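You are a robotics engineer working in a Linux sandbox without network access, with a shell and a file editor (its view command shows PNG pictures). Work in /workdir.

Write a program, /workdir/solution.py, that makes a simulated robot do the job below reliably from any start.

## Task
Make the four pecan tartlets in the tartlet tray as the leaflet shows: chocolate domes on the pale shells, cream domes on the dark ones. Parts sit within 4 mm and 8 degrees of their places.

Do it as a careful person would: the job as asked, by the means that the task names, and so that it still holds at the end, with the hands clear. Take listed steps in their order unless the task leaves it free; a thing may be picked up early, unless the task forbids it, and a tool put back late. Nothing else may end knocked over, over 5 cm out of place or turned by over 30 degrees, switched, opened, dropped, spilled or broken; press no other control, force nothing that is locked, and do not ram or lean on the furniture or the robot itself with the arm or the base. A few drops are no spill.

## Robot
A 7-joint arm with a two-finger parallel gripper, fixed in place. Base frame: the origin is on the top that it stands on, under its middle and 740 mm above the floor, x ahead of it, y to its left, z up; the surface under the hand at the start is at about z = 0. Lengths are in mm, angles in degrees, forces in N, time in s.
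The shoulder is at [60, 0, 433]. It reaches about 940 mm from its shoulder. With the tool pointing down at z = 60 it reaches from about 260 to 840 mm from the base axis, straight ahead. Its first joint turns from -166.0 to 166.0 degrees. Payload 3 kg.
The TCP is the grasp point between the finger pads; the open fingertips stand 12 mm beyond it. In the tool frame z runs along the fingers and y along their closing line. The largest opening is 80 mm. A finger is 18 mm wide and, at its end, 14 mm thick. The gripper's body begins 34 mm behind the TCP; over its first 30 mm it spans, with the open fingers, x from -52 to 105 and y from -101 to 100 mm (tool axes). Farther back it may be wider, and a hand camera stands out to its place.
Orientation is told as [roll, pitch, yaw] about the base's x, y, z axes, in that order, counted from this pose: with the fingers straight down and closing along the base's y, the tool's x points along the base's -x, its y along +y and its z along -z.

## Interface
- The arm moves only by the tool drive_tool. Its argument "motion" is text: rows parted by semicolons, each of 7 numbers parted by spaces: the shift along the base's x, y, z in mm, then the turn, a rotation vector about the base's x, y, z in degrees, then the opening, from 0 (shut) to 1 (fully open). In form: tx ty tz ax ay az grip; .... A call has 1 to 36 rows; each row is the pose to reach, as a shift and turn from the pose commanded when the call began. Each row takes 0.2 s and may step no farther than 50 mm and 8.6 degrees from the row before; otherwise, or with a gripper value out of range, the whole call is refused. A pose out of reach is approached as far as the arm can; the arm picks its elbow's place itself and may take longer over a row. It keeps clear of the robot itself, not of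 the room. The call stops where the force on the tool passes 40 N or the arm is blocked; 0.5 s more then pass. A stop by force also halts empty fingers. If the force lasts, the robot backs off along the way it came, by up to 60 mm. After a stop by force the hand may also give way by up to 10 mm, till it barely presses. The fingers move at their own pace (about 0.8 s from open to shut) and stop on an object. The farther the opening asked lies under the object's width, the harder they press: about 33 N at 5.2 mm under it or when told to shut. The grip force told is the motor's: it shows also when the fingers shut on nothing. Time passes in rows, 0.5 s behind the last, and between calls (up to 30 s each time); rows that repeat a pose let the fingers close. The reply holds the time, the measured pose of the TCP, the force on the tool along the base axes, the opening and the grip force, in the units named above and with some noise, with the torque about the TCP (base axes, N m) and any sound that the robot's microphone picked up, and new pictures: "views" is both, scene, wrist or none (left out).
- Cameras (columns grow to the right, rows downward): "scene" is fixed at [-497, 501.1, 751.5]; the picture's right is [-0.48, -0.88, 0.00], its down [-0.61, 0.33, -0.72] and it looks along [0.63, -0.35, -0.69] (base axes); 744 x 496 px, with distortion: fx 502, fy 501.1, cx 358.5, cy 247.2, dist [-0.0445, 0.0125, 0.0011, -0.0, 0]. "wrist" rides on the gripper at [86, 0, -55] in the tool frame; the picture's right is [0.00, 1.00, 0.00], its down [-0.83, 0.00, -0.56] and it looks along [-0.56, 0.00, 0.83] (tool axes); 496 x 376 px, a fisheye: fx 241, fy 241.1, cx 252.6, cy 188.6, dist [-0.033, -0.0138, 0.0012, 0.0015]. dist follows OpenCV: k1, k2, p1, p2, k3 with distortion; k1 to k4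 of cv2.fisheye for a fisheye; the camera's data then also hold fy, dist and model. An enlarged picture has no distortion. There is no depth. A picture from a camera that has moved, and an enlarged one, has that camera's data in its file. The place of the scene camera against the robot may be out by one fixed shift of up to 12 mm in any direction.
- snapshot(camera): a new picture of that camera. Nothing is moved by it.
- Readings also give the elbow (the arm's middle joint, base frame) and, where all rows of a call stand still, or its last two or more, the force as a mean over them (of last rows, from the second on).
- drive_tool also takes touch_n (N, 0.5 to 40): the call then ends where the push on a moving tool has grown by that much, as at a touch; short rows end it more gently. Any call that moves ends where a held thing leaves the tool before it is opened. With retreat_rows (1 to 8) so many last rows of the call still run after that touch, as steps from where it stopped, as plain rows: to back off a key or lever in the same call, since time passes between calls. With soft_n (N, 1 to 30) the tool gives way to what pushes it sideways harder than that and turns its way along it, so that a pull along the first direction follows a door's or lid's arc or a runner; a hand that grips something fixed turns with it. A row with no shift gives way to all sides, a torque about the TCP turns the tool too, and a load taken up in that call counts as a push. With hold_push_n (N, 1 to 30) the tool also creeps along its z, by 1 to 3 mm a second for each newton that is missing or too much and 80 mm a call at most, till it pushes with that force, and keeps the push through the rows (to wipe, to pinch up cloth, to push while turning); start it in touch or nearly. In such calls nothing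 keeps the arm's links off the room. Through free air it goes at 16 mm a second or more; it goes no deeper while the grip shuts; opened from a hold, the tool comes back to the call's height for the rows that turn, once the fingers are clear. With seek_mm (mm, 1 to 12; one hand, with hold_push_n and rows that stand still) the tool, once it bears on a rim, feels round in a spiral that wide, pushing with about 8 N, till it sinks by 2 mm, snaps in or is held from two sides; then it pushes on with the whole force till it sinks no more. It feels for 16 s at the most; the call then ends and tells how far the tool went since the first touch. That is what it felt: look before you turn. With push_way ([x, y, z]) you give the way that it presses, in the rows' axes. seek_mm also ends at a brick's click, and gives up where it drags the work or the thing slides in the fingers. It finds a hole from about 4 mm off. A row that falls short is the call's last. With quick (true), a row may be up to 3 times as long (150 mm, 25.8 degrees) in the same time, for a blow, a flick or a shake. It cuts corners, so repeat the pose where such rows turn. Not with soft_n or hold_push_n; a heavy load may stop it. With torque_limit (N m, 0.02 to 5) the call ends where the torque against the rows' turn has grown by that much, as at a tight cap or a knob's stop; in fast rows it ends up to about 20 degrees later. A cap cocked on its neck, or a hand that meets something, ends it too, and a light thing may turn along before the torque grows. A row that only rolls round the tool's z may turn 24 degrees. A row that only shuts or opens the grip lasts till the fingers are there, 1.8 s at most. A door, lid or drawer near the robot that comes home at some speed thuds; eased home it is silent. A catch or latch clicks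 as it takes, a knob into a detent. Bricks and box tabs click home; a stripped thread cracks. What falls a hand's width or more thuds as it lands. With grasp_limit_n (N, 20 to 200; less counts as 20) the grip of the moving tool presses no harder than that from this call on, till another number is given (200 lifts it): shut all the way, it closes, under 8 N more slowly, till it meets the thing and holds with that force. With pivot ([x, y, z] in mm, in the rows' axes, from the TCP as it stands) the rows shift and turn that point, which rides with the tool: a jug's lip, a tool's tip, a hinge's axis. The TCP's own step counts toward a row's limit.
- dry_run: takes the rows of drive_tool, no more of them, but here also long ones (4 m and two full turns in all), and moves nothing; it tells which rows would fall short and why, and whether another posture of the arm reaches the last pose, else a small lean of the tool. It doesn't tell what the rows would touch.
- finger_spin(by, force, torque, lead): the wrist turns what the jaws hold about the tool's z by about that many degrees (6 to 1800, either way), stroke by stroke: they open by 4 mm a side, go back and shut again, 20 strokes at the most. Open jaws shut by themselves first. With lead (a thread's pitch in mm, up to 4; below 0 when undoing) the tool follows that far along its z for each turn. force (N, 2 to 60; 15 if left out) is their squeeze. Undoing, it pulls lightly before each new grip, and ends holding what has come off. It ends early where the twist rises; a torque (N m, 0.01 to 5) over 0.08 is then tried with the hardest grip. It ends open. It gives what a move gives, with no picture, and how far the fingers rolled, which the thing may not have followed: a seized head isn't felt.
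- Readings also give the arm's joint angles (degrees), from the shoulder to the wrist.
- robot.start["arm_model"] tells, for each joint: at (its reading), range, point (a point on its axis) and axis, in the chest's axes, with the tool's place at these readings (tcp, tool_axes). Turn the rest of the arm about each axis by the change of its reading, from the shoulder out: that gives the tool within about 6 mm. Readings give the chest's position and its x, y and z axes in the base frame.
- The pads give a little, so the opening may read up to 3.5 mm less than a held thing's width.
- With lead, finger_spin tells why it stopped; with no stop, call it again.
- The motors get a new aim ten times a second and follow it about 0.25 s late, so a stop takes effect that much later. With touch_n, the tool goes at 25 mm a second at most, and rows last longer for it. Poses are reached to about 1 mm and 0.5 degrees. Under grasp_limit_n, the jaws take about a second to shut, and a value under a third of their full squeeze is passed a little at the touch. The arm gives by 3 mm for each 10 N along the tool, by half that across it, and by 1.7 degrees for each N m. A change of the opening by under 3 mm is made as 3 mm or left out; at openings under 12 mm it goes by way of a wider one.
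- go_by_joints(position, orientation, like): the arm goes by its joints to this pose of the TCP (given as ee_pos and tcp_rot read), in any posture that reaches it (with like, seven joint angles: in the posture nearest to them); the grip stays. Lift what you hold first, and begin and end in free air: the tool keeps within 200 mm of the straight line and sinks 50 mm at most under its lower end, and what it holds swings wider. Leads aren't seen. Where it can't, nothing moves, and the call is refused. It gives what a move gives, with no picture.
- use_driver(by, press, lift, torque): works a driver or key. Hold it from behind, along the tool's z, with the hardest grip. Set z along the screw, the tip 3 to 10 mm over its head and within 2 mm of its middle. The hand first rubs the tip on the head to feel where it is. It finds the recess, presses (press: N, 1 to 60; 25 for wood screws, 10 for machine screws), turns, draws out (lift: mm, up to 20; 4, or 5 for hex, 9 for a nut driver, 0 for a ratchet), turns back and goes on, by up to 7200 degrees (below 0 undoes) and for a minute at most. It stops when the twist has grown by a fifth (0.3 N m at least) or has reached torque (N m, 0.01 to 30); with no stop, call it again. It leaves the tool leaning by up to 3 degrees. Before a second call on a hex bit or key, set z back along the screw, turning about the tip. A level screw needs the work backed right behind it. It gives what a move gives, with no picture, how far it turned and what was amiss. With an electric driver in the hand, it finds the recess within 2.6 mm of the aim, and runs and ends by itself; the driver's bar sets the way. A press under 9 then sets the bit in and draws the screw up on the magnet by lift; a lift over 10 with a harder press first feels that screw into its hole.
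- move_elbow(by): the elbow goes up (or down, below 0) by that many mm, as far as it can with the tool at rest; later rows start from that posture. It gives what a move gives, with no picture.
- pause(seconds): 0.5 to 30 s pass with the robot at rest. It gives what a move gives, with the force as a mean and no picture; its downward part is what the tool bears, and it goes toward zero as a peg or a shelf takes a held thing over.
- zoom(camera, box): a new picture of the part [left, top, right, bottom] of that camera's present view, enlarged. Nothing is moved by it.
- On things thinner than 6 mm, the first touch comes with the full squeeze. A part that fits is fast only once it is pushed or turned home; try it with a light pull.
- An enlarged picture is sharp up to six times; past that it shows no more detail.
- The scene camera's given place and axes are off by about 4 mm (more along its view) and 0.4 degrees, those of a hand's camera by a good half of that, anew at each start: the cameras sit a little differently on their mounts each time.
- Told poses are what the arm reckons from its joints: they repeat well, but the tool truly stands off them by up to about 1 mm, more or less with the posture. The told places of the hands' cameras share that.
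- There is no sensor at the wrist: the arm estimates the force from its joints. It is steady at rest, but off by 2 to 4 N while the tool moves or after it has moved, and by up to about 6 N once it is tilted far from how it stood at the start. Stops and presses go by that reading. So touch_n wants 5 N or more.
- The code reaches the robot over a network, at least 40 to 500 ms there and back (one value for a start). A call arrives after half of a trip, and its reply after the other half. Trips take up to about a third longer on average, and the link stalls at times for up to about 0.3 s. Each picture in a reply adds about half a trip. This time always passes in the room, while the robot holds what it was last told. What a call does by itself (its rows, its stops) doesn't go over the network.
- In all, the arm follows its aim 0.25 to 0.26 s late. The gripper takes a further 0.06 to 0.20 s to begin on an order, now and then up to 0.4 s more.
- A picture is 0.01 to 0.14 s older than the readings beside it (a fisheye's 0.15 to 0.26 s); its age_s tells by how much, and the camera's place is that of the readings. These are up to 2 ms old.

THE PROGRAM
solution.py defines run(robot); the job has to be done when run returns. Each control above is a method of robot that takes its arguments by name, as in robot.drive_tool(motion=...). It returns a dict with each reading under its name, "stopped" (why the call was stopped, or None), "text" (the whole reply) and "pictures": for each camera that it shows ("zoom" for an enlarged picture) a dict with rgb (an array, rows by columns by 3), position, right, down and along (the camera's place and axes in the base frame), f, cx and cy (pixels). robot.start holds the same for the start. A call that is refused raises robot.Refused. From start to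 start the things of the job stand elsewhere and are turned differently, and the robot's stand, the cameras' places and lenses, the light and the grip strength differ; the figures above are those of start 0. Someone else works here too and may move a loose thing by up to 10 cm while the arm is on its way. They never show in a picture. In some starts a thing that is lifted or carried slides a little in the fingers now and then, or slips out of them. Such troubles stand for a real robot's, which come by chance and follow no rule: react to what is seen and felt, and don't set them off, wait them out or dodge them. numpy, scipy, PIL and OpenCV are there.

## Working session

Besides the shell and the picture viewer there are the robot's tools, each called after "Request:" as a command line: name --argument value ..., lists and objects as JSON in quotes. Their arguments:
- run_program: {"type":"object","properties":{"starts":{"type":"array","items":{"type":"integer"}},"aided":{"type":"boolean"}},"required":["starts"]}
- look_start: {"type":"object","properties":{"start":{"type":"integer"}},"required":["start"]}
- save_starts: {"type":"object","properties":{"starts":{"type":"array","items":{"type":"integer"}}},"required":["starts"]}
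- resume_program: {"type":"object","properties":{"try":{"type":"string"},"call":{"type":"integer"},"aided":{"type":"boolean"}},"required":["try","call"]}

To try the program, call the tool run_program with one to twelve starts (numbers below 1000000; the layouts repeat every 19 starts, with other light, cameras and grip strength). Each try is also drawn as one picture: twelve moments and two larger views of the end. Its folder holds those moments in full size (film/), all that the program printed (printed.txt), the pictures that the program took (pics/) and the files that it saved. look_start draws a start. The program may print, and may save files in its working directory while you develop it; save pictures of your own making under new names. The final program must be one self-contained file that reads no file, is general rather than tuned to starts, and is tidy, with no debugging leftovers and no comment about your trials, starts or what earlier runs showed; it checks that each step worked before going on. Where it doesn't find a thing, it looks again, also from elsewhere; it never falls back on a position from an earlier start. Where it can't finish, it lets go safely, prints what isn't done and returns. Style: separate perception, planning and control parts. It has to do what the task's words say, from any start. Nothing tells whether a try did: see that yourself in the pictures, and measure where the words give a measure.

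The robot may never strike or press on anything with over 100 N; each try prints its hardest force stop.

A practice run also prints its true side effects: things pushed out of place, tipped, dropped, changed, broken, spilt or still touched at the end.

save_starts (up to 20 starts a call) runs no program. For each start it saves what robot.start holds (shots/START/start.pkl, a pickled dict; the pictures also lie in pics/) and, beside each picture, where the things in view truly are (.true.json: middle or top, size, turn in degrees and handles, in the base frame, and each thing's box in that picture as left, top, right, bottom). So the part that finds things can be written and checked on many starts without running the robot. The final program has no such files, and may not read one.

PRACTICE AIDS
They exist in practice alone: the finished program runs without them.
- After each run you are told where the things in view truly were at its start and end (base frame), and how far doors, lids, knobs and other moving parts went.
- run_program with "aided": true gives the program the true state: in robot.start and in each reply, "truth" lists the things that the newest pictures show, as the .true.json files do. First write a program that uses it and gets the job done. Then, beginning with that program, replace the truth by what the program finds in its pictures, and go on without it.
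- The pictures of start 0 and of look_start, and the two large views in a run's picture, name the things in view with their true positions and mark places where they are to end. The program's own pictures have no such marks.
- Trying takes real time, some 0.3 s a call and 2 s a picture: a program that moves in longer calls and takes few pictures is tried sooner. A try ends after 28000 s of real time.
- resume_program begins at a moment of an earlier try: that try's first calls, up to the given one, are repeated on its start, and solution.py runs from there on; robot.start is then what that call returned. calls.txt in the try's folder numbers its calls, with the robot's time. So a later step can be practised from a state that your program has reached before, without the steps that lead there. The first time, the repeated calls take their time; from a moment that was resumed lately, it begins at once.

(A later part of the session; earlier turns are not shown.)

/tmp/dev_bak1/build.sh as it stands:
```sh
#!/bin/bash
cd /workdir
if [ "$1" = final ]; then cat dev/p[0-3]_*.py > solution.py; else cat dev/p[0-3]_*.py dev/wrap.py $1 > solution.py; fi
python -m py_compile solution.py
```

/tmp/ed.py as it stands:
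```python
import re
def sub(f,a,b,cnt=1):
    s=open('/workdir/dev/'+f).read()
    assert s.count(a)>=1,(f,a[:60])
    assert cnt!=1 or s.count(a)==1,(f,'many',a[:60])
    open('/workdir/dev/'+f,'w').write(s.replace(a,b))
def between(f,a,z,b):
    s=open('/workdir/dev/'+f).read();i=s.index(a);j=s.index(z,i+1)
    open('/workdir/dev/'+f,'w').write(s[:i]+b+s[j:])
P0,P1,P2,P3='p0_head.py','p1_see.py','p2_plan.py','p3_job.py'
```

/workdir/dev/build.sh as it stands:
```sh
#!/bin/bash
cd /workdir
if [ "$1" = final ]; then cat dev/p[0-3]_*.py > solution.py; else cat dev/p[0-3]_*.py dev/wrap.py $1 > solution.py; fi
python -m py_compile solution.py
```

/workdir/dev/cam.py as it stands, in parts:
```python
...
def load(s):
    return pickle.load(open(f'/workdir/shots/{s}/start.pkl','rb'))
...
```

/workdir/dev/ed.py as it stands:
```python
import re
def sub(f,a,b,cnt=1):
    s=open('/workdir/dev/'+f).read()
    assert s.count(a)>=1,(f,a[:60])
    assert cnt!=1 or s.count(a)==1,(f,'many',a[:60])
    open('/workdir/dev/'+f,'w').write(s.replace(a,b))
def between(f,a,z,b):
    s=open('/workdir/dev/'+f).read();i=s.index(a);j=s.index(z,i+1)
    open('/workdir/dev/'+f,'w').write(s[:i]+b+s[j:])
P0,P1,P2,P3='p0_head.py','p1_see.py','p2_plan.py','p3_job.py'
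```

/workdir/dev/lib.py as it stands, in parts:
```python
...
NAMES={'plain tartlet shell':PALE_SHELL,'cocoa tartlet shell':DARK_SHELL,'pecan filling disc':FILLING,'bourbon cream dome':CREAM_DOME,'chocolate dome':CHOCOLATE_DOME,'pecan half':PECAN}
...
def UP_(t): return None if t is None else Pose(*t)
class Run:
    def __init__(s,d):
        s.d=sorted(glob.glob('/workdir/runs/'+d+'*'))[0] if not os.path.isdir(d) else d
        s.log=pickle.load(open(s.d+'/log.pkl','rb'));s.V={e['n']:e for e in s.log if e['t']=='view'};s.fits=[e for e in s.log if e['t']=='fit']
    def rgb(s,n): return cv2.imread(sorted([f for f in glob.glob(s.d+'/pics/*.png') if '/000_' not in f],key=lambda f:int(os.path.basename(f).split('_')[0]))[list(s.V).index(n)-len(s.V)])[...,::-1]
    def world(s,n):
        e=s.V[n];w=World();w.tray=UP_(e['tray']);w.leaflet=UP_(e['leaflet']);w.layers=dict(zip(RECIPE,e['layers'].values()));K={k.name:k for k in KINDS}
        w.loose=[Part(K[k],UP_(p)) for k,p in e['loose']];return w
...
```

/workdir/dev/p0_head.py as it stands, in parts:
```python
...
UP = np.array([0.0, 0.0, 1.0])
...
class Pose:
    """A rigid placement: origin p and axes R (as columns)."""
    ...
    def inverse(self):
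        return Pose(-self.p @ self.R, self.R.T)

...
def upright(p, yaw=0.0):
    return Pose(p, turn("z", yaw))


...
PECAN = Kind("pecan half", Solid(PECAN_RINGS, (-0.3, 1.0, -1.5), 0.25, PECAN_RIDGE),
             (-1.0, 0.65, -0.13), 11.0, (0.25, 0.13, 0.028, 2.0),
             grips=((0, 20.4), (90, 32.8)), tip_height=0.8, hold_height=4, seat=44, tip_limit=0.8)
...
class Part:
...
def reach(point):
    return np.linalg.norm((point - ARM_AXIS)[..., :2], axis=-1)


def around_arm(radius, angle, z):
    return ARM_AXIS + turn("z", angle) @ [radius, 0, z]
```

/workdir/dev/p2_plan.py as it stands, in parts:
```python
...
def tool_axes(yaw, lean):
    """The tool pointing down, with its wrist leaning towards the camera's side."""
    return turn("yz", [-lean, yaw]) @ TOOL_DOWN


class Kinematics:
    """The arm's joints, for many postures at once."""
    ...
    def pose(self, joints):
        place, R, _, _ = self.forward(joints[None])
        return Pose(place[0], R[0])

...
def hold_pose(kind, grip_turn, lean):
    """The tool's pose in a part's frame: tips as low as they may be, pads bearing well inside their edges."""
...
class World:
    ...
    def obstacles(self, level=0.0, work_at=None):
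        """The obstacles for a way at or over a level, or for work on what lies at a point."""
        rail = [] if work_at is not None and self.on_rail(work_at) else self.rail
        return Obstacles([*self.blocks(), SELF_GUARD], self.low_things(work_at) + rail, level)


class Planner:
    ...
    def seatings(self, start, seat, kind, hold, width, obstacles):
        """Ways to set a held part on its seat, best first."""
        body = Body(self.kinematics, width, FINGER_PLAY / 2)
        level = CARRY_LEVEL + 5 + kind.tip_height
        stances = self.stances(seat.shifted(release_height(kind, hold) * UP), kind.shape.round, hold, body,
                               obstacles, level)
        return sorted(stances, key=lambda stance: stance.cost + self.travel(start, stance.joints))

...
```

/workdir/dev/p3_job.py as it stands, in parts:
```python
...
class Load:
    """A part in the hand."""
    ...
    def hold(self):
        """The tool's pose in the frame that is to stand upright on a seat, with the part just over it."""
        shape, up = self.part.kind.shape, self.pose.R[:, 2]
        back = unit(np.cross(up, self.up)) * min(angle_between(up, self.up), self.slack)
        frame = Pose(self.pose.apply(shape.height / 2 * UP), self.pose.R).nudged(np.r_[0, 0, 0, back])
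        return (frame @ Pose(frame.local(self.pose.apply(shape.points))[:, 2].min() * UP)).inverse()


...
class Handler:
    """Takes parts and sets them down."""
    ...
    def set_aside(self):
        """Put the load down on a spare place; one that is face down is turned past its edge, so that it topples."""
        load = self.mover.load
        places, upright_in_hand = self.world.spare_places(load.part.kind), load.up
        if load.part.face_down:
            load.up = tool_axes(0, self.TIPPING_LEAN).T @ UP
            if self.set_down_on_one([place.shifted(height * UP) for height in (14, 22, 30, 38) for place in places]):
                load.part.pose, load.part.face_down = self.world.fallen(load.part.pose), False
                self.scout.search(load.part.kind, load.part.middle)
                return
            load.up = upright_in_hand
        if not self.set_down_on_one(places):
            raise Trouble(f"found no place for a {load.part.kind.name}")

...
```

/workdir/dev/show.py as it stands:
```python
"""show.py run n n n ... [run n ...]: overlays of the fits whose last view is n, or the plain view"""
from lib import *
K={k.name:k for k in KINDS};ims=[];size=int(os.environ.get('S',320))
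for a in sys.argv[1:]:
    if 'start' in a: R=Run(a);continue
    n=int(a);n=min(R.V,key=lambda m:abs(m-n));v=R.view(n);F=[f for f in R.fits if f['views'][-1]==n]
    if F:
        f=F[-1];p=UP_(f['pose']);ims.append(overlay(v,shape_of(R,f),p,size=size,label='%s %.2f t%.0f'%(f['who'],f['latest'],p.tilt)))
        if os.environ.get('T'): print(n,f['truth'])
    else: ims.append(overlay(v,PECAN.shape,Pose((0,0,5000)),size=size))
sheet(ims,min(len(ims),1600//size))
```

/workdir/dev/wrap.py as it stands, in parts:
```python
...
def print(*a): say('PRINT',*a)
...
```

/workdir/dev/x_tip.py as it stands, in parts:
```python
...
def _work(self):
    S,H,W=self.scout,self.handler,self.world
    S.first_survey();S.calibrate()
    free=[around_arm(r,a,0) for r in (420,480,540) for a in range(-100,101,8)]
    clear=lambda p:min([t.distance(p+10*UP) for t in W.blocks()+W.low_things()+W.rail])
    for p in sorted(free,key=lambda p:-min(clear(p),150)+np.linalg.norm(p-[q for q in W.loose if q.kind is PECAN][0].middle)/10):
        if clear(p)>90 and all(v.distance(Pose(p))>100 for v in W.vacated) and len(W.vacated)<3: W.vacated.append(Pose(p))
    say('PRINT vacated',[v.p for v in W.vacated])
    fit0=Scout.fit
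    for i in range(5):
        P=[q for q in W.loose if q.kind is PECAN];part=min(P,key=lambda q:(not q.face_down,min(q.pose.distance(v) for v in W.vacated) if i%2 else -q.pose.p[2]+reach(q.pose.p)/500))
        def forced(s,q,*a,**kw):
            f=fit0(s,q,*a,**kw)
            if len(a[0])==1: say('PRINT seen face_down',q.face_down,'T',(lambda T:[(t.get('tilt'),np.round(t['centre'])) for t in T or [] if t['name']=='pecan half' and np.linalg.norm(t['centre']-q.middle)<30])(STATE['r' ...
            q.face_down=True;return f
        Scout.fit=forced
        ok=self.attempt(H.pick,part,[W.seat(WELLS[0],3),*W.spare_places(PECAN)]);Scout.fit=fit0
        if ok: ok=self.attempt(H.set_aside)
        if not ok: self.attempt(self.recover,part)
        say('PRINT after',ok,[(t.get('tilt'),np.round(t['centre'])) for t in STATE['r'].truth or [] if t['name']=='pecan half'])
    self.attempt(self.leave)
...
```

```bash
cd /workdir; for s in 0 4; do grep -vE "tray sup" runs/033_start$s/log.txt | cut -c1-190 | sed -n '3,44p'; echo; done
```

```text
[37] PRINT vacated [array([ 217.3, -389.4,    0. ]), array([ 330. , -467.7,    0. ]), array([ 103.9, -417.7,    0. ])]
[41] forced 1 sup 1.00/1.00 at [319.5 -68.4  15.2] tilt 0.0 d 1.4/0.8 err [0.5 0.6 1.2] T 0 dyaw 0.0 
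[41] PRINT seen face_down False T [(0, array([319., -69.,  19.]))]
[41] == grasps pecan half [319. -68.  14.] 92 [ -37   29   14  155    1   22 -165] lean 28 w 20.4 cost 1.7
[45] forced 2 sup 0.94/0.85 at [319.2 -68.9  14.2] tilt 0.1 d 0.6/0.1 err [0.2 0.1 0.2] T 0 dyaw -0.1 
[47] forced 3 sup 0.88/0.77 at [319.2 -69.2  14.2] tilt 0.1 d 0.4/0.1 err [ 0.2 -0.2  0.2] T 0 dyaw -0.1 
[53] GRIP True 20.0>19.9/1.5
[55] watch_load 1 sup 0.72/0.72 at [318.8 -69.8  41.8] tilt 3.4 d 0.6/3.5 err [-0.5  0.4  0.8] T 0 dyaw -0.1 F0.5
[55] seatings [ 330.  -467.7   14. ] 0
[55] seatings [ 330.  -467.7   14. ] 0
[55] seatings [ 103.9 -417.7   14. ] 0
[55] seatings [ 103.9 -417.7   14. ] 0
[55] seatings [ 217.3 -389.4   14. ] 0
[55] seatings [ 217.3 -389.4   14. ] 0
[55] seatings [ 330.  -467.7   22. ] 0
[55] seatings [ 330.  -467.7   22. ] 0
[55] seatings [ 103.9 -417.7   22. ] 0
[55] seatings [ 103.9 -417.7   22. ] 0
[55] seatings [ 217.3 -389.4   22. ] 0
[55] seatings [ 217.3 -389.4   22. ] 0
[55] seatings [ 330.  -467.7   30. ] 0
[55] seatings [ 330.  -467.7   30. ] 0
[55] seatings [ 103.9 -417.7   30. ] 0
[55] seatings [ 103.9 -417.7   30. ] 0
[55] seatings [ 217.3 -389.4   30. ] 0
[55] seatings [ 217.3 -389.4   30. ] 0
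[55] seatings [ 330.  -467.7   38. ] 0
[55] seatings [ 330.  -467.7   38. ] 0
[55] seatings [ 103.9 -417.7   38. ] 0
[55] seatings [ 103.9 -417.7   38. ] 0
[55] seatings [ 217.3 -389.4   38. ] 0
[55] seatings [ 217.3 -389.4   38. ] 0
[55] seatings [ 330.  -467.7    0. ] 5 [ -60   50    0   99    0   58 -180] cost 0.3
[66] PRINT after True [(0, array([ 330., -468.,    5.])), (0, array([ 374., -120.,   19.])), (0, array([ 429., -171.,   19.])), (0, array([ 483., -222.,   19.]))]
[72] forced 1 sup 1.00/1.00 at [ 330.3 -468.1    1.6] tilt 0.7 d 1.9/0.7 err [ 0.4 -0.1  1.6] T 0 dyaw -0.1 
[72] PRINT seen face_down False T [(0, array([ 330., -468.,    5.]))]
[72] == grasps pecan half [ 330. -468.    0.] 58 [ -60   49    0  100    0   58 -179] lean 28 w 20.4 cost 1.6
[77] forced 2 sup 1.00/1.00 at [ 330.1 -468.6    0.7] tilt 1.0 d 0.9/1.1 err [ 0.1 -0.5  0.7] T 0 dyaw -0.3 
[79] forced 3 sup 0.94/0.79 at [ 330.  -468.7    0.5] tilt 0.7 d 0.6/0.7 err [-0.  -0.7  0.5] T 0 dyaw -0.3 
[85] GRIP True 19.6>19.6/1.4
[87] watch_load 1 sup 0.76/0.76 at [ 329.3 -469.2   41.8] tilt 4.2 d 0.8/4.3 err [ 0.1 -0.9  0.8] T 0 dyaw -0.5 F1.4
[87] seatings [ 330.  -467.7   14. ] 0

[36] PRINT vacated [array([  41.2, -539.7,    0. ]), array([-12.9, 413.6,   0. ]), array([161.6, 407.5,   0. ])]
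[40] forced 1 sup 1.00/1.00 at [ 193.2 -107.    14.7] tilt 0.1 d 0.8/4.5 err [1.2 0.  0.7] T 0 dyaw 0.5 
[40] PRINT seen face_down False T [(0, array([ 192., -107.,   19.]))]
[40] == grasps pecan half [ 193. -107.   14.] 17 [ -93   36   29  162  -68   30 -131] lean 28 w 32.8 cost 4.0
[45] forced 2 sup 1.00/1.00 at [ 193.  -107.4   14.6] tilt 0.2 d 0.7/0.2 err [ 1.  -0.4  0.6] T 0 dyaw 0.5 
[47] forced 3 sup 1.00/1.00 at [ 193.  -107.5   14.5] tilt 0.2 d 0.5/0.2 err [ 1.  -0.5  0.5] T 0 dyaw 0.5 
[58] GRIP True 32.4>32.2/0.2 30.6>31.2/2.9
[60] watch_load 1 sup 0.99/0.99 at [ 192.5 -107.2   40.8] tilt 2.3 d 0.6/2.2 err [ 1.3 -0.  -0.2] T 0 dyaw 0.4 F3.2
[60] seatings [-12.9 413.6  14. ] 0
[60] seatings [-12.9 413.6  14. ] 0
[60] seatings [  41.2 -539.7   14. ] 0
[60] seatings [  41.2 -539.7   14. ] 0
[60] seatings [161.6 407.5  14. ] 0
[60] seatings [161.6 407.5  14. ] 0
[60] seatings [-12.9 413.6  22. ] 0
[60] seatings [-12.9 413.6  22. ] 0
[60] seatings [  41.2 -539.7   22. ] 0
[60] seatings [  41.2 -539.7   22. ] 0
[60] seatings [161.6 407.5  22. ] 0
[60] seatings [161.6 407.5  22. ] 0
[60] seatings [-12.9 413.6  30. ] 0
[60] seatings [-12.9 413.6  30. ] 0
[60] seatings [  41.2 -539.7   30. ] 0
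[60] seatings [  41.2 -539.7   30. ] 0
[60] seatings [161.6 407.5  30. ] 0
[60] seatings [161.6 407.5  30. ] 0
[60] seatings [-12.9 413.6  38. ] 0
[60] seatings [-12.9 413.6  38. ] 0
[60] seatings [  41.2 -539.7   38. ] 0
[60] seatings [  41.2 -539.7   38. ] 0
[60] seatings [161.6 407.5  38. ] 0
[60] seatings [161.6 407.5  38. ] 0
[60] seatings [-12.9 413.6   0. ] 5 [  47   45   36  142    1    9 -113] cost 0.6
[65] watch_load 1 sup 0.92/0.92 at [-12.3 413.6  41.6] tilt 2.8 d 0.2/0.8 err [1.4 0.7 0.6] T 0 dyaw -0.2 F3.7
[68] TEXT heard: thud, thud
[70] PRINT after True [(0, array([ -14.,  413., -735.])), (0, array([ 139., -159.,   19.])), (0, array([  86., -211.,   19.]))]
[77] forced 1 sup 0.05/0.05 at [-14.9 413.1  -0. ] tilt 0.4 d 1.9/1.0 
[77] PRINT seen face_down True T []
[77] PRINT a pecan half is not where it was seen
[102] PRINT after False [(0, array([ -14.,  413., -735.])), (0, array([ 139., -159.,   19.])), (0, array([  86., -211.,   19.]))]
[106] forced 1 sup 1.00/1.00 at [ 140.1 -158.9   14.6] tilt 0.1 d 1.0/0.7 err [1.1 0.1 0.6] T 0 dyaw 0.3 
[106] PRINT seen face_down False T [(0, array([ 139., -159.,   19.]))]
```

View /workdir/runs/033_start0/film.png

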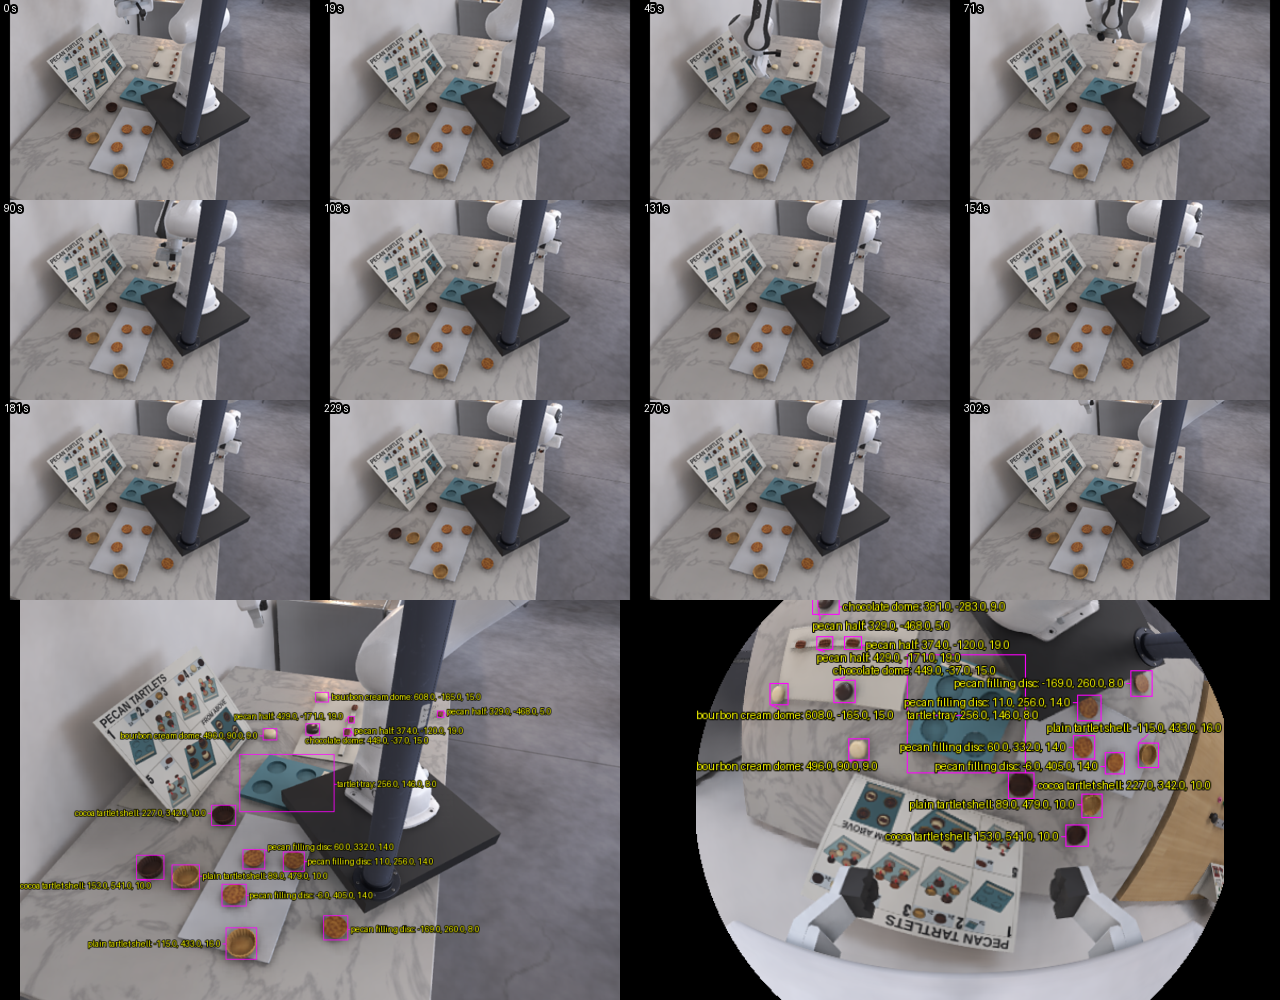

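```bash
cd /workdir/dev; cat > t_tip.py <<'E'
from lib import *
R=Run('033_start0');st=pickle.load(open(sorted(glob.glob('/workdir/shots/*/start.pkl'))[0],'rb'));Kn=Kinematics(st);P=Planner(Kn);print(Kn.low,Kn.high)
n=55;e=R.V[n];W=R.world(n);W.loose=[]
for name,lp in(('w',UP_(e['load'][1])),('l',hold_pose(PECAN,90,28).inverse())):
 for lean in(-70,-80,-90):
  L=Load(Part(PECAN,Pose()),lp,20.4 if name=='w' else 32.8,slack=180);L.up=tool_axes(0,lean).T@UP
  for r in(380,480,580):
    o=[]
    for h in(14,22,30,38,46,54):
        c=[]
        for yaw in(0,30,60,90,120,150):
            place=upright(around_arm(r,-50,h),-50+yaw)
            s=P.seatings(e['joints'],place,PECAN,L.hold,L.width,W.obstacles(work_at=place.p));c.append(len(s))
        o.append(''.join(str(min(x,9)) for x in c))
    print(name,lean,r,'hold',L.hold.p,*o)
E
python t_tip.py
```

```text
[-164.  -99. -164.    6. -164.  -33. -209.] [164.  99. 164. 174. 164. 179. 119.]
w -70 380 hold [10.4  0.1 13.5] 000000 000000 548884 548894 548894 548894
w -70 480 hold [10.4  0.1 13.5] 000000 000000 548874 548884 548884 548884
w -70 580 hold [10.4  0.1 13.5] 000000 000000 006660 006660 006660 006660
w -80 380 hold [ 9.8  0.1 11. ] 000000 000000 000000 000000 547874 547884
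w -80 480 hold [ 9.8  0.1 11. ] 000000 000000 000000 000000 045654 045654
w -80 580 hold [ 9.8  0.1 11. ] 000000 000000 000000 000000 004630 004640
w -90 380 hold [8.9 0.1 8.1] 000000 000000 000000 000000 000000 344654
w -90 480 hold [8.9 0.1 8.1] 000000 000000 000000 000000 000000 004540
w -90 580 hold [8.9 0.1 8.1] 000000 000000 000000 000000 000000 001410
l -70 380 hold [ 0.  10.3  7. ] 000000 000000 884548 894548 894548 894548
l -70 480 hold [ 0.  10.3  7. ] 000000 000000 874547 884548 884548 884548
l -70 580 hold [ 0.  10.3  7. ] 000000 000000 660006 660006 660006 660006
l -80 380 hold [0.  9.7 5.1] 000000 000000 000000 000000 884547 884546
l -80 480 hold [0.  9.7 5.1] 000000 000000 000000 000000 654045 654045
l -80 580 hold [0.  9.7 5.1] 000000 000000 000000 000000 640004 640004
l -90 380 hold [0.  8.8 3.2] 000000 000000 000000 000000 000000 664345
l -90 480 hold [0.  8.8 3.2] 000000 000000 000000 000000 000000 550005
l -90 580 hold [0.  8.8 3.2] 000000 000000 000000 000000 000000 410001
```

```bash
cd /workdir/dev; python - <<'E'
from ed import *
sub(P3,'for height in (14, 22, 30, 38) for place','for height in (32, 40, 48) for place')
s=open('x_tip.py').read()
s=s.replace("free=[around_arm(r,a,0) for r in (420,480,540) for a in range(-100,101,8)]","free=[(a.pose.p*k+b.pose.p*(1-k))*[1,1,0]+6*UP for a,b in itertools.combinations(W.loose,2) for k in(.3,.5,.7)];free=[p for p in free if 360<reach(p)<600 and reach(p)>0]")
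s=s.replace("clear(p)>90","clear(p)>62").replace("range(5)","range(6)")
s=s.replace("        def forced","        Handler.TIPPING_LEAN=(-80,-80,-80,-70,-70,-70)[i]\n        def forced")
open('x_tip.py','w').write(s)
E
cd ..; dev/build.sh dev/x_tip.py
```

```text
(no output)
```

Request:
run_program --starts '[0,4]' --aided true

```text
start 0: the program ran to its end; ended at 527 s after 233 calls; force stops 0; side effects: none; picture: runs/034_start0/film.png
truly, at the start (base frame, mm): tartlet tray middle [256.0, 146.0, 8.0], turned -51.0 degrees; plain tartlet shell middle [-115.0, 433.0, 16.0], turned 69.0 degrees; pecan filling disc middle [60.0, 332.0, 14.0], turned 178.0 degrees; chocolate dome middle [381.0, -283.0, 9.0], turned -136.0 degrees; pecan half middle [319.0, -69.0, 19.0], turned -39.0 degrees; cocoa tartlet shell middle [153.0, 541.0, 10.0], turned 39.0 degrees; pecan filling disc middle [-6.0, 405.0, 14.0], turned 42.0 degrees; bourbon cream dome middle [496.0, 90.0, 9.0], turned -2.0 degrees; pecan half middle [374.0, -120.0, 19.0], turned -47.0 degrees; cocoa tartlet shell middle [227.0, 342.0, 10.0], turned 117.0 degrees; pecan filling disc middle [-169.0, 260.0, 8.0], turned 96.0 degrees; bourbon cream dome middle [608.0, -165.0, 15.0], turned 64.0 degrees; pecan half middle [429.0, -171.0, 19.0], turned -39.0 degrees; plain tartlet shell middle [89.0, 479.0, 10.0], turned 74.0 degrees; pecan filling disc middle [11.0, 256.0, 14.0], turned 111.0 degrees; chocolate dome middle [449.0, -37.0, 15.0], turned -144.0 degrees
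truly, at the end (base frame, mm): tartlet tray middle [256.0, 146.0, 8.0], turned -51.0 degrees; plain tartlet shell middle [-115.0, 433.0, 16.0], turned 69.0 degrees; pecan filling disc middle [60.0, 332.0, 14.0], turned 178.0 degrees; chocolate dome middle [381.0, -283.0, 9.0], turned -136.0 degrees; pecan half middle [608.0, -74.0, 5.0], turned -2.0 degrees; cocoa tartlet shell middle [153.0, 541.0, 10.0], turned 39.0 degrees; pecan filling disc middle [-6.0, 405.0, 14.0], turned 42.0 degrees; bourbon cream dome middle [496.0, 90.0, 9.0], turned -2.0 degrees; pecan half middle [517.0, -124.0, 16.0], turned -114.0 degrees; cocoa tartlet shell middle [227.0, 342.0, 10.0], turned 117.0 degrees; pecan filling disc middle [-169.0, 260.0, 8.0], turned 96.0 degrees; bourbon cream dome middle [608.0, -165.0, 15.0], turned 64.0 degrees; pecan half middle [429.0, -171.0, 19.0], turned -39.0 degrees; plain tartlet shell middle [89.0, 479.0, 10.0], turned 74.0 degrees; pecan filling disc middle [11.0, 256.0, 14.0], turned 111.0 degrees; chocolate dome middle [449.0, -37.0, 15.0], turned -144.0 degrees
TRUE - - - - | - - - - | - - - - | - - - -
calls 233 real 510 cpu 326 layers [0, 0, 0, 0] troubles 13

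start 4: the program ran to its end; ended at 396 s after 240 calls; force stops 0; side effects: none; picture: runs/034_start4/film.png
truly, at the start (base frame, mm): tartlet tray middle [367.0, -36.0, 8.0], turned 45.0 degrees; plain tartlet shell middle [734.0, 104.0, 10.0], turned 41.0 degrees; pecan filling disc middle [330.0, 282.0, 8.0], turned -178.0 degrees; chocolate dome middle [208.0, -413.0, 9.0], turned 143.0 degrees; pecan half middle [192.0, -107.0, 19.0], turned -132.0 degrees; cocoa tartlet shell middle [589.0, 16.0, 10.0], turned -117.0 degrees; pecan filling disc middle [642.0, 344.0, 14.0], turned -96.0 degrees; bourbon cream dome middle [169.0, -333.0, 14.0], turned 130.0 degrees; pecan half middle [139.0, -159.0, 19.0], turned -140.0 degrees; cocoa tartlet shell middle [237.0, 91.0, 10.0], turned 142.0 degrees; pecan filling disc middle [456.0, 277.0, 8.0], turned -46.0 degrees; bourbon cream dome middle [10.0, -393.0, 9.0], turned 157.0 degrees; pecan half middle [85.0, -211.0, 19.0], turned -132.0 degrees; plain tartlet shell middle [733.0, 281.0, 14.0], turned 137.0 degrees; pecan filling disc middle [595.0, 243.0, 14.0], turned -12.0 degrees; chocolate dome middle [242.0, -270.0, 13.0], turned 33.0 degrees
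truly, at the end (base frame, mm): tartlet tray middle [367.0, -36.0, 8.0], turned 45.0 degrees; plain tartlet shell middle [734.0, 104.0, 10.0], turned 41.0 degrees; pecan filling disc middle [330.0, 282.0, 8.0], turned -178.0 degrees; chocolate dome middle [208.0, -413.0, 9.0], turned 143.0 degrees; pecan half middle [547.0, 150.0, 11.0], turned -27.0 degrees; cocoa tartlet shell middle [589.0, 16.0, 10.0], turned -117.0 degrees; pecan filling disc middle [642.0, 344.0, 14.0], turned -96.0 degrees; bourbon cream dome middle [169.0, -335.0, 14.0], turned 130.0 degrees; pecan half middle [376.0, 256.0, 5.0], turned -155.0 degrees; cocoa tartlet shell middle [237.0, 91.0, 10.0], turned 142.0 degrees; pecan filling disc middle [456.0, 277.0, 8.0], turned -46.0 degrees; bourbon cream dome middle [10.0, -393.0, 9.0], turned 157.0 degrees; pecan half middle [113.0, -407.0, 5.0], turned -90.0 degrees; plain tartlet shell middle [733.0, 281.0, 14.0], turned 137.0 degrees; pecan filling disc middle [595.0, 243.0, 14.0], turned -12.0 degrees; chocolate dome middle [242.0, -271.0, 13.0], turned 34.0 degrees
TRUE - - - - | - - - - | - - - - | - - - -
calls 240 real 264 cpu 111 layers [0, 0, 0, 0] troubles 14
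```

```bash
cd /workdir; for s in 0 4; do grep -vE "tray sup|seatings .* 0$|forced [23]|GRIP" runs/034_start$s/log.txt | cut -c1-200 | sed -n '3,60p'; echo; done
```

```text
[37] PRINT vacated [array([ 527.5, -101.6,    6. ]), array([527.9,  11.9,   6. ]), array([191.6, 440.8,   6. ])]
[41] forced 1 sup 1.00/1.00 at [319.  -68.2  15.2] tilt 0.0 d 1.3/0.6 err [0.  0.8 1.2] T 0 dyaw -0.3 
[41] PRINT seen face_down False T [(0, array([319., -69.,  19.]))]
[41] == grasps pecan half [319. -68.  14.] 92 [ -37   29   14  155    1   22 -164] lean 28 w 20.4 cost 1.7
[55] watch_load 1 sup 0.86/0.86 at [321.7 -71.2  42. ] tilt 5.4 d 3.3/5.6 err [ 2.3 -1.9  1. ] T 0 dyaw -1.1 F1.1
[55] seatings [ 527.5 -101.6   46. ] 3 [-61  59  25 110  45  71  24] cost 0.8
[55] NO ROUTE [ -39.   30.   15.  155.   -1.   22. -164.] [-62.  59.  26. 111.  46.  71.  24.]
[55] NO ROUTE [ -39.   30.   15.  155.   -1.   22. -164.] [-83.  73.  45. 113.  21.  59.  40.]
[55] NO ROUTE [ -39.   30.   15.  155.   -1.   22. -164.] [-94.  85.  53. 114.   1.  57.  54.]
[55] seatings [ 527.5 -101.6   54. ] 3 [-12  84   0  43   0 131   0] cost 1.5
[55] NO ROUTE [ -39.   30.   15.  155.   -1.   22. -164.] [-12.  85.  -0.  43.  -0. 132.  -0.]
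[55] NO ROUTE [ -39.   30.   15.  155.   -1.   22. -164.] [ -0.  88. -26.  42.  20. 134. -11.]
[55] NO ROUTE [ -39.   30.   15.  155.   -1.   22. -164.] [-24.  88.  26.  42. -20. 134.  11.]
[55] seatings [ 527.5 -101.6   54. ] 3 [-61  59  26 110  45  70  24] cost 0.4
[55] NO ROUTE [ -39.   30.   15.  155.   -1.   22. -164.] [-62.  60.  26. 111.  46.  71.  25.]
[55] NO ROUTE [ -39.   30.   15.  155.   -1.   22. -164.] [-83.  73.  45. 113.  21.  59.  40.]
[55] NO ROUTE [ -39.   30.   15.  155.   -1.   22. -164.] [-94.  85.  53. 114.   1.  57.  54.]
[55] seatings [ 527.5 -101.6    6. ] 4 [ -11   42    0  115    0   49 -180] cost 0.4
[65] PRINT after True [(0, array([ 525., -101.,   11.])), (0, array([ 374., -120.,   19.])), (0, array([ 429., -171.,   19.])), (0, array([ 483., -222.,   19.]))]
[70] forced 1 sup 1.00/1.00 at [ 524.8 -101.     6.9] tilt 1.0 d 1.2/1.2 err [-0.2 -0.1  0.9] T 0 dyaw -0.7 
[70] PRINT seen face_down False T [(0, array([ 525., -101.,   11.]))]
[70] == grasps pecan half [ 525. -101.    6.] 46 [ -11   42    0  115    0   49 -180] lean 28 w 20.4 cost 1.5
[84] watch_load 1 sup 0.78/0.78 at [ 525.5 -102.7   41.7] tilt 4.3 d 0.5/4.4 err [ 0.2 -0.6  0.7] T 0 dyaw -1.4 F1.2
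[84] seatings [ 527.5 -101.6   46. ] 3 [-61  59  25 110  45  71  24] cost 0.8
[84] NO ROUTE [ -15.   43.    2.  115.   -3.   50. -179.] [-61.  59.  25. 110.  46.  72.  24.]
[84] NO ROUTE [ -15.   43.    2.  115.   -3.   50. -179.] [-82.  73.  45. 113.  21.  60.  40.]
[84] NO ROUTE [ -15.   43.    2.  115.   -3.   50. -179.] [-94.  85.  53. 113.   1.  57.  54.]
[84] seatings [ 525.  -101.6   46. ] 1 [-12  83   0  44   0 131   0] cost 2.4
[84] NO ROUTE [ -15.   43.    2.  115.   -3.   50. -179.] [-12.  84.  -0.  45.  -0. 131.  -0.]
[84] seatings [ 525.  -101.6   46. ] 3 [-61  59  25 110  45  71  24] cost 0.9
[84] NO ROUTE [ -15.   43.    2.  115.   -3.   50. -179.] [-61.  59.  25. 111.  46.  71.  24.]
[84] NO ROUTE [ -15.   43.    2.  115.   -3.   50. -179.] [-83.  73.  45. 113.  21.  60.  40.]
[84] NO ROUTE [ -15.   43.    2.  115.   -3.   50. -179.] [-94.  85.  53. 114.   1.  57.  53.]
[84] seatings [ 527.5 -101.6   54. ] 3 [-11  85   0  42   0 132   0] cost 1.8
[84] NO ROUTE [ -15.   43.    2.  115.   -3.   50. -179.] [-12.  85.  -0.  42.  -0. 132.  -0.]
[84] NO ROUTE [ -15.   43.    2.  115.   -3.   50. -179.] [  0.  89. -27.  41.  20. 134. -11.]
[84] NO ROUTE [ -15.   43.    2.  115.   -3.   50. -179.] [-24.  88.  27.  41. -20. 134.  10.]
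[84] seatings [ 527.5 -101.6   54. ] 3 [-61  59  25 110  45  71  24] cost 0.5
[84] NO ROUTE [ -15.   43.    2.  115.   -3.   50. -179.] [-61.  59.  26. 110.  46.  71.  25.]
[84] NO ROUTE [ -15.   43.    2.  115.   -3.   50. -179.] [-83.  73.  45. 113.  21.  60.  40.]
[84] NO ROUTE [ -15.   43.    2.  115.   -3.   50. -179.] [-94.  85.  53. 113.   1.  57.  54.]
[84] seatings [ 525.  -101.6   54. ] 3 [-11  83   0  44   0 131   0] cost 1.2
[84] NO ROUTE [ -15.   43.    2.  115.   -3.   50. -179.] [-12.  84.  -0.  45.  -0. 131.  -0.]
[84] NO ROUTE [ -15.   43.    2.  115.   -3.   50. -179.] [  0.  87. -26.  44.  19. 133. -11.]
[84] NO ROUTE [ -15.   43.    2.  115.   -3.   50. -179.] [-24.  87.  26.  44. -19. 133.  11.]
[84] seatings [ 525.  -101.6   54. ] 3 [-61  59  25 110  45  71  24] cost 0.5
[84] NO ROUTE [ -15.   43.    2.  115.   -3.   50. -179.] [-62.  59.  26. 111.  46.  71.  24.]
[84] NO ROUTE [ -15.   43.    2.  115.   -3.   50. -179.] [-83.  73.  45. 113.  21.  60.  40.]
[84] NO ROUTE [ -15.   43.    2.  115.   -3.   50. -179.] [-94.  85.  53. 114.   1.  57.  54.]
[84] seatings [ 527.5 -101.6    6. ] 4 [ -12   43    0  114    0   49 -180] cost 0.3
[92] PRINT after True [(0, array([ 527., -101.,   11.])), (0, array([ 374., -120.,   19.])), (0, array([ 429., -171.,   19.]))]
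[97] forced 1 sup 1.00/1.00 at [ 527.2 -101.     7.3] tilt 1.0 d 1.5/1.2 err [ 0.2 -0.1  1.3] T 0 dyaw -0.5 
[97] PRINT seen face_down False T [(0, array([ 527., -101.,   11.]))]
[97] == grasps pecan half [ 527. -101.    6.] 47 [ -11   42    0  115    0   49 -180] lean 28 w 20.4 cost 1.3
[111] watch_load 1 sup 0.77/0.77 at [ 527.3 -102.    42.3] tilt 4.2 d 0.5/4.3 err [-0.   0.   0.3] T 0 dyaw -1.2 F1.7
[111] seatings [ 527.5 -101.6   46. ] 3 [-60  59  25 110  45  71  24] cost 0.8
[111] NO ROUTE [ -14.   43.    2.  115.   -3.   50. -179.] [-61.  59.  25. 110.  46.  72.  24.]
[111] NO ROUTE [ -14.   43.    2.  115.   -3.   50. -179.] [-82.  73.  45. 112.  21.  60.  40.]

[36] PRINT vacated [array([ 110.3, -401.3,    6. ]), array([503. , 141.2,   6. ]), array([408.8, 201.4,   6. ])]
[40] forced 1 sup 1.00/1.00 at [ 193.1 -107.2   14.5] tilt 0.1 d 0.6/4.5 err [ 1.1 -0.2  0.5] T 0 dyaw 0.6 
[40] PRINT seen face_down False T [(0, array([ 192., -107.,   19.]))]
[40] == grasps pecan half [ 193. -107.   14.] 17 [ -93   36   29  162  -68   30 -132] lean 28 w 32.8 cost 3.9
[60] watch_load 1 sup 0.96/0.96 at [ 193.7 -107.2   41. ] tilt 2.4 d 0.5/2.3 err [ 1.6 -1.1  0. ] T 0 dyaw -0.5 F3.4
[60] seatings [503.  141.2  46. ] 3 [ 69  58 -26 113 -45  69 -23] cost 0.4
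[60] NO ROUTE [ -91.   36.   27.  163.  -66.   28. -133.] [ 69.  59. -27. 114. -46.  69. -23.]
[60] NO ROUTE [ -91.   36.   27.  163.  -66.   28. -133.] [ 91.  72. -45. 116. -21.  58. -39.]
[60] NO ROUTE [ -91.   36.   27.  163.  -66.   28. -133.] [102.  85. -52. 117.  -1.  55. -53.]
[60] seatings [503.  141.2  46. ] 3 [ 18  79  -1  53   0 127  -1] cost 0.5
[80] PRINT after True [(0, array([508., 143.,  11.])), (0, array([ 138., -160.,   19.])), (0, array([  84., -212.,   19.]))]
[84] forced 1 sup 1.00/1.00 at [508.4 144.    6.4] tilt 1.8 d 3.4/1.9 err [0.6 1.  0.4] T 0 dyaw 0.4 
[84] PRINT seen face_down False T [(0, array([508., 143.,  11.]))]
[84] == grasps pecan half [508. 144.   6.] 59 [-29  47  34 134 -18  12 -92] lean 22 w 20.4 cost 1.9
[99] watch_load 1 sup 0.84/0.84 at [508.1 143.6  41.2] tilt 2.2 d 0.7/2.0 err [0.  0.8 1.2] T 1 dyaw -0.2 F2.2
[99] seatings [507.9 143.5  46. ] 3 [ 18  81   0  49   0 128   0] cost 0.8
[119] PRINT after True [(0, array([548., 157.,  11.])), (0, array([ 138., -160.,   19.])), (0, array([  84., -212.,   19.]))]
[123] forced 1 sup 1.00/1.00 at [ 139.3 -160.1   14.7] tilt 0.0 d 1.0/1.7 err [ 1.3 -0.1  0.7] T 0 dyaw 0.4 
[123] PRINT seen face_down False T [(0, array([ 138., -160.,   19.]))]
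[123] == grasps pecan half [ 139. -160.   14.] 14 [-47  30  -8 158   0  32  -5] lean 42 w 32.8 cost 5.4
[136] watch_load 1 sup 0.92/0.92 at [ 138.9 -159.9   41.3] tilt 0.6 d 0.4/0.6 err [0.9 0.1 0.3] T 0 dyaw 0.6 F1.4
[136] seatings [408.8 201.4  38. ] 4 [-23  54  24 123  45  68  17] cost 0.3
[151] PRINT after True [(0, array([548., 157.,  11.])), (0, array([376., 256.,   5.])), (0, array([  84., -212.,   19.]))]
[155] forced 1 sup 1.00/1.00 at [548.5 157.9   9.5] tilt 2.8 d 4.5/2.9 err [0.6 1.1 3.5] T 0 dyaw 0.3 
[155] PRINT seen face_down False T [(0, array([548., 157.,  11.]))]
[155] == grasps pecan half [549. 158.   9.] 54 [  18   46    0  106    0   54 -181] lean 28 w 20.4 cost 1.5
[169] watch_load 1 sup 0.76/0.76 at [550.  157.6  41.6] tilt 4.9 d 0.8/4.8 err [1.6 0.5 0.5] T 0 dyaw -0.3 F1.4
[169] seatings [507.9 143.5  38. ] 5 [ 18  71   0  66   0 112   0] cost 0.0
[169] NO ROUTE [  18.   47.   -0.  107.   -1.   54. -181.] [ 19.  71.  -1.  67.  -0. 112.  -1.]
[169] NO ROUTE [  18.   47.   -0.  107.   -1.   54. -181.] [ 36.  76. -27.  66.  19. 115. -14.]
[169] NO ROUTE [  18.   47.   -0.  107.   -1.   54. -181.] [  1.  75.  26.  66. -19. 115.  12.]
[169] NO ROUTE [  18.   47.   -0.  107.   -1.   54. -181.] [ 52.  90. -57.  63.  44. 125. -28.]
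[169] NO ROUTE [  18.   47.   -0.  107.   -1.   54. -181.] [-15.  90.  56.  63. -44. 125.  26.]
[169] seatings [507.9 143.5  38. ] 4 [ 66  55 -26 116 -45  60 -24] cost 0.4
[169] NO ROUTE [  18.   47.   -0.  107.   -1.   54. -181.] [ 66.  55. -26. 116. -46.  60. -24.]
[169] NO ROUTE [  18.   47.   -0.  107.   -1.   54. -181.] [ 87.  67. -44. 119. -21.  50. -40.]
[169] NO ROUTE [  18.   47.   -0.  107.   -1.   54. -181.] [ 97.  78. -51. 119.  -1.  47. -54.]
[169] NO ROUTE [  18.   47.   -0.  107.   -1.   54. -181.] [106.  90. -56. 119.  20.  49. -67.]
[169] seatings [503.  141.2  38. ] 5 [ 18  70   0  68   0 110   0] cost 0.0
[169] NO ROUTE [  18.   47.   -0.  107.   -1.   54. -181.] [ 19.  70.  -1.  69.  -0. 111.  -1.]
[169] NO ROUTE [  18.   47.   -0.  107.   -1.   54. -181.] [ 37.  75. -27.  68.  19. 114. -14.]
[169] NO ROUTE [  18.   47.   -0.  107.   -1.   54. -181.] [  0.  74.  26.  68. -19. 114.  12.]
[169] NO ROUTE [  18.   47.   -0.  107.   -1.   54. -181.] [ 53.  90. -57.  65.  44. 124. -29.]
[169] NO ROUTE [  18.   47.   -0.  107.   -1.   54. -181.] [-16.  89.  56.  65. -44. 124.  27.]
[169] seatings [503.  141.2  38. ] 4 [ 66  54 -26 117 -45  59 -24] cost 0.4
[169] NO ROUTE [  18.   47.   -0.  107.   -1.   54. -181.] [ 67.  55. -26. 117. -46.  60. -24.]
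[169] NO ROUTE [  18.   47.   -0.  107.   -1.   54. -181.] [ 87.  67. -44. 120. -21.  49. -40.]
[169] NO ROUTE [  18.   47.   -0.  107.   -1.   54. -181.] [ 97.  78. -51. 120.  -1.  47. -53.]
[169] NO ROUTE [  18.   47.   -0.  107.   -1.   54. -181.] [106.  89. -55. 120.  20.  49. -67.]
[169] seatings [549.4 157.1  38. ] 8 [ 62  58 -25 108 -45  62 -28] cost 0.4
[169] NO ROUTE [  18.   47.   -0.  107.   -1.   54. -181.] [ 63.  58. -26. 108. -46.  62. -28.]
[169] NO ROUTE [  18.   47.   -0.  107.   -1.   54. -181.] [ 82.  70. -44. 110. -21.  52. -43.]
[169] NO ROUTE [  18.   47.   -0.  107.   -1.   54. -181.] [ 92.  81. -52. 111.  -1.  50. -56.]
[169] NO ROUTE [  18.   47.   -0.  107.   -1.   54. -181.] [-25.  58.  24. 107.  45.  65.  28.]
[169] NO ROUTE [  18.   47.   -0.  107.   -1.   54. -181.] [-45.  69.  43. 109.  21.  54.  43.]
[169] NO ROUTE [  18.   47.   -0.  107.   -1.   54. -181.] [-56.  81.  52. 110.   1.  52.  56.]
[169] NO ROUTE [  18.   47.   -0.  107.   -1.   54. -181.] [100.  93. -58. 111.  20.  52. -69.]
[169] NO ROUTE [  18.   47.   -0.  107.   -1.   54. -181.] [-64.  93.  59. 109. -20.  54.  69.]
```

```bash
cd /workdir/dev; for s in 0 4; do grep -E "PRINT (after|seen|a )|TEXT|STOP" ../runs/034_start$s/log.txt | cut -c1-170; echo; done; S=260 python show.py 034_start4 84 155 80 119 151 034_start0 233
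```

```text
[41] PRINT seen face_down False T [(0, array([319., -69.,  19.]))]
[65] PRINT after True [(0, array([ 525., -101.,   11.])), (0, array([ 374., -120.,   19.])), (0, array([ 429., -171.,   19.])), (0, array([ 483., -222.,   19.]))]
[70] PRINT seen face_down False T [(0, array([ 525., -101.,   11.]))]
[92] PRINT after True [(0, array([ 527., -101.,   11.])), (0, array([ 374., -120.,   19.])), (0, array([ 429., -171.,   19.]))]
[97] PRINT seen face_down False T [(0, array([ 527., -101.,   11.]))]
[119] PRINT after True [(0, array([ 528., -102.,   11.])), (0, array([ 374., -120.,   19.])), (0, array([ 429., -171.,   19.]))]
[124] PRINT seen face_down False T [(0, array([ 528., -102.,   11.]))]
[157] PRINT after True [(180, array([608., -74.,   5.])), (0, array([ 374., -120.,   19.])), (0, array([ 429., -171.,   19.]))]
[161] PRINT seen face_down False T [(0, array([ 374., -120.,   19.]))]
[192] PRINT after True [(180, array([608., -74.,   5.])), (180, array([ 561., -111.,   11.])), (0, array([ 429., -171.,   19.]))]
[196] PRINT seen face_down True T [(180, array([ 561., -111.,   11.]))]
[231] PRINT after True [(180, array([608., -74.,   5.])), (90, array([ 517., -124.,   16.])), (0, array([ 429., -171.,   19.]))]

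[40] PRINT seen face_down False T [(0, array([ 192., -107.,   19.]))]
[80] PRINT after True [(0, array([508., 143.,  11.])), (0, array([ 138., -160.,   19.])), (0, array([  84., -212.,   19.]))]
[84] PRINT seen face_down False T [(0, array([508., 143.,  11.]))]
[119] PRINT after True [(0, array([548., 157.,  11.])), (0, array([ 138., -160.,   19.])), (0, array([  84., -212.,   19.]))]
[123] PRINT seen face_down False T [(0, array([ 138., -160.,   19.]))]
[151] PRINT after True [(0, array([548., 157.,  11.])), (0, array([376., 256.,   5.])), (0, array([  84., -212.,   19.]))]
[155] PRINT seen face_down False T [(0, array([548., 157.,  11.]))]
[187] PRINT after True [(180, array([547., 150.,  11.])), (0, array([376., 256.,   5.])), (0, array([  84., -212.,   19.]))]
[192] PRINT seen face_down False T [(0, array([  84., -212.,   19.]))]
[219] PRINT after True [(180, array([547., 150.,  11.])), (0, array([376., 256.,   5.])), (0, array([ 113., -407.,    5.]))]
[225] PRINT seen face_down False T [(0, array([ 113., -407.,    5.]))]
[232] STOP drive_tool stopped in row 8: the force on the tool changed by as much as was asked; th [113.3, -406.5, 20.9] [-2.0, -1.8, 2.6] 0.2
[237] PRINT after False [(180, array([547., 150.,  11.])), (0, array([376., 256.,   5.])), (0, array([ 113., -407.,    5.]))]
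```

View /tmp/a.png

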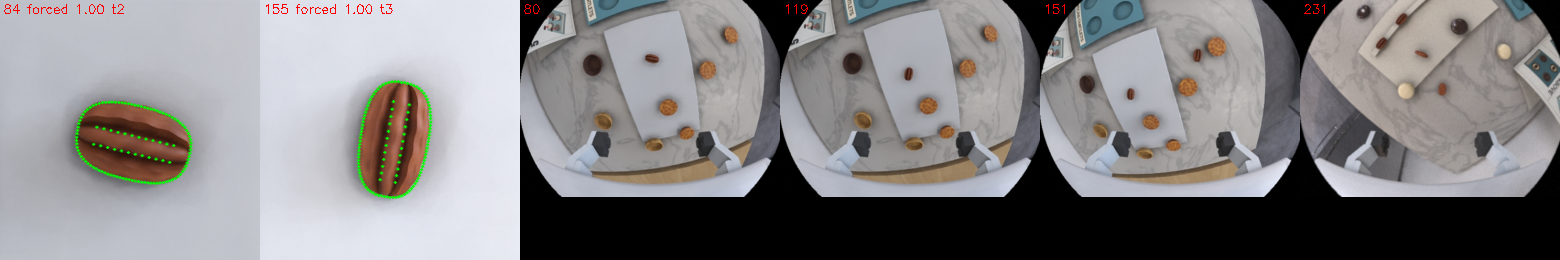

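```bash
cd /workdir/dev; cat > t_slips.py <<'E'
from lib import *
for d in sorted(sum((glob.glob('/workdir/runs/'+a+'*') for a in sys.argv[1:]),[])):
    if not os.path.exists(d+'/log.txt'): continue
    L=open(d+'/log.txt').read().split('\n');S=[l for l in L if 'slipped' in l]
    if not S or any('CHAOS' in l for l in L): continue
    log=pickle.load(open(d+'/log.pkl','rb'))
    for l in S:
        n=int(l[1:l.index(']')]);V=[e for e in log if e['t']=='view' and n<e['n']<n+25 and e['truth']]
        T={(t['name'],t.get('tilt'),round(t['centre'][2])) for e in V for t in e['truth'] if t['name'] in NAMES and (t.get('tilt') or 0)>3}
        print(d[-11:],l[:60],sorted(T)[:3])
E
python t_slips.py 02 03
```

```text
/020_start4 [93] PRINT a pale shell slipped out of the fingers [('bourbon cream dome', 15, 14), ('chocolate dome', 12, 13), ('plain tartlet shell', 10, 14)]
/026_start3 [579] PRINT a pecan half slipped out of the fingers [('chocolate dome', 13, 13), ('pecan filling disc', 13, 12)]
/026_start6 [432] PRINT a cream dome slipped out of the fingers []
/027_start2 [462] PRINT a pecan half slipped out of the fingers []
/027_start5 [206] PRINT a filling disc slipped out of the fingers [('pecan filling disc', 13, 12)]
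/027_start5 [558] PRINT a pecan half slipped out of the fingers []
/027_start5 [583] PRINT a pecan half slipped out of the fingers [('pecan half', 180, 5), ('pecan half', 180, 46)]
029_start12 [63] PRINT a pale shell slipped out of the fingers [('pecan filling disc', 14, 12)]
029_start14 [362] PRINT a cream dome slipped out of the fingers [('bourbon cream dome', 18, 21), ('chocolate dome', 12, 13)]
029_start16 [117] PRINT a dark shell slipped out of the fingers [('bourbon cream dome', 10, 12), ('chocolate dome', 10, 12), ('pecan filling disc', 10, 11)]
029_start16 [227] PRINT a pale shell slipped out of the fingers [('bourbon cream dome', 10, 12), ('chocolate dome', 10, 12), ('pecan filling disc', 10, 11)]
029_start16 [288] PRINT a filling disc slipped out of the fingers [('bourbon cream dome', 10, 12), ('chocolate dome', 10, 12), ('pecan filling disc', 10, 11)]
029_start17 [193] PRINT a filling disc slipped out of the fingers [('pecan filling disc', 11, 11), ('pecan filling disc', 11, 52), ('pecan filling disc', 16, 13)]
031_start14 [273] PRINT a filling disc slipped out of the fingers [('chocolate dome', 12, 13)]
031_start16 [331] PRINT a filling disc slipped out of the fingers [('bourbon cream dome', 10, 12), ('chocolate dome', 10, 12)]
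031_start17 [211] PRINT a filling disc slipped out of the fingers [('pecan filling disc', 11, 11), ('pecan filling disc', 11, 51), ('pecan filling disc', 17, 13)]
```

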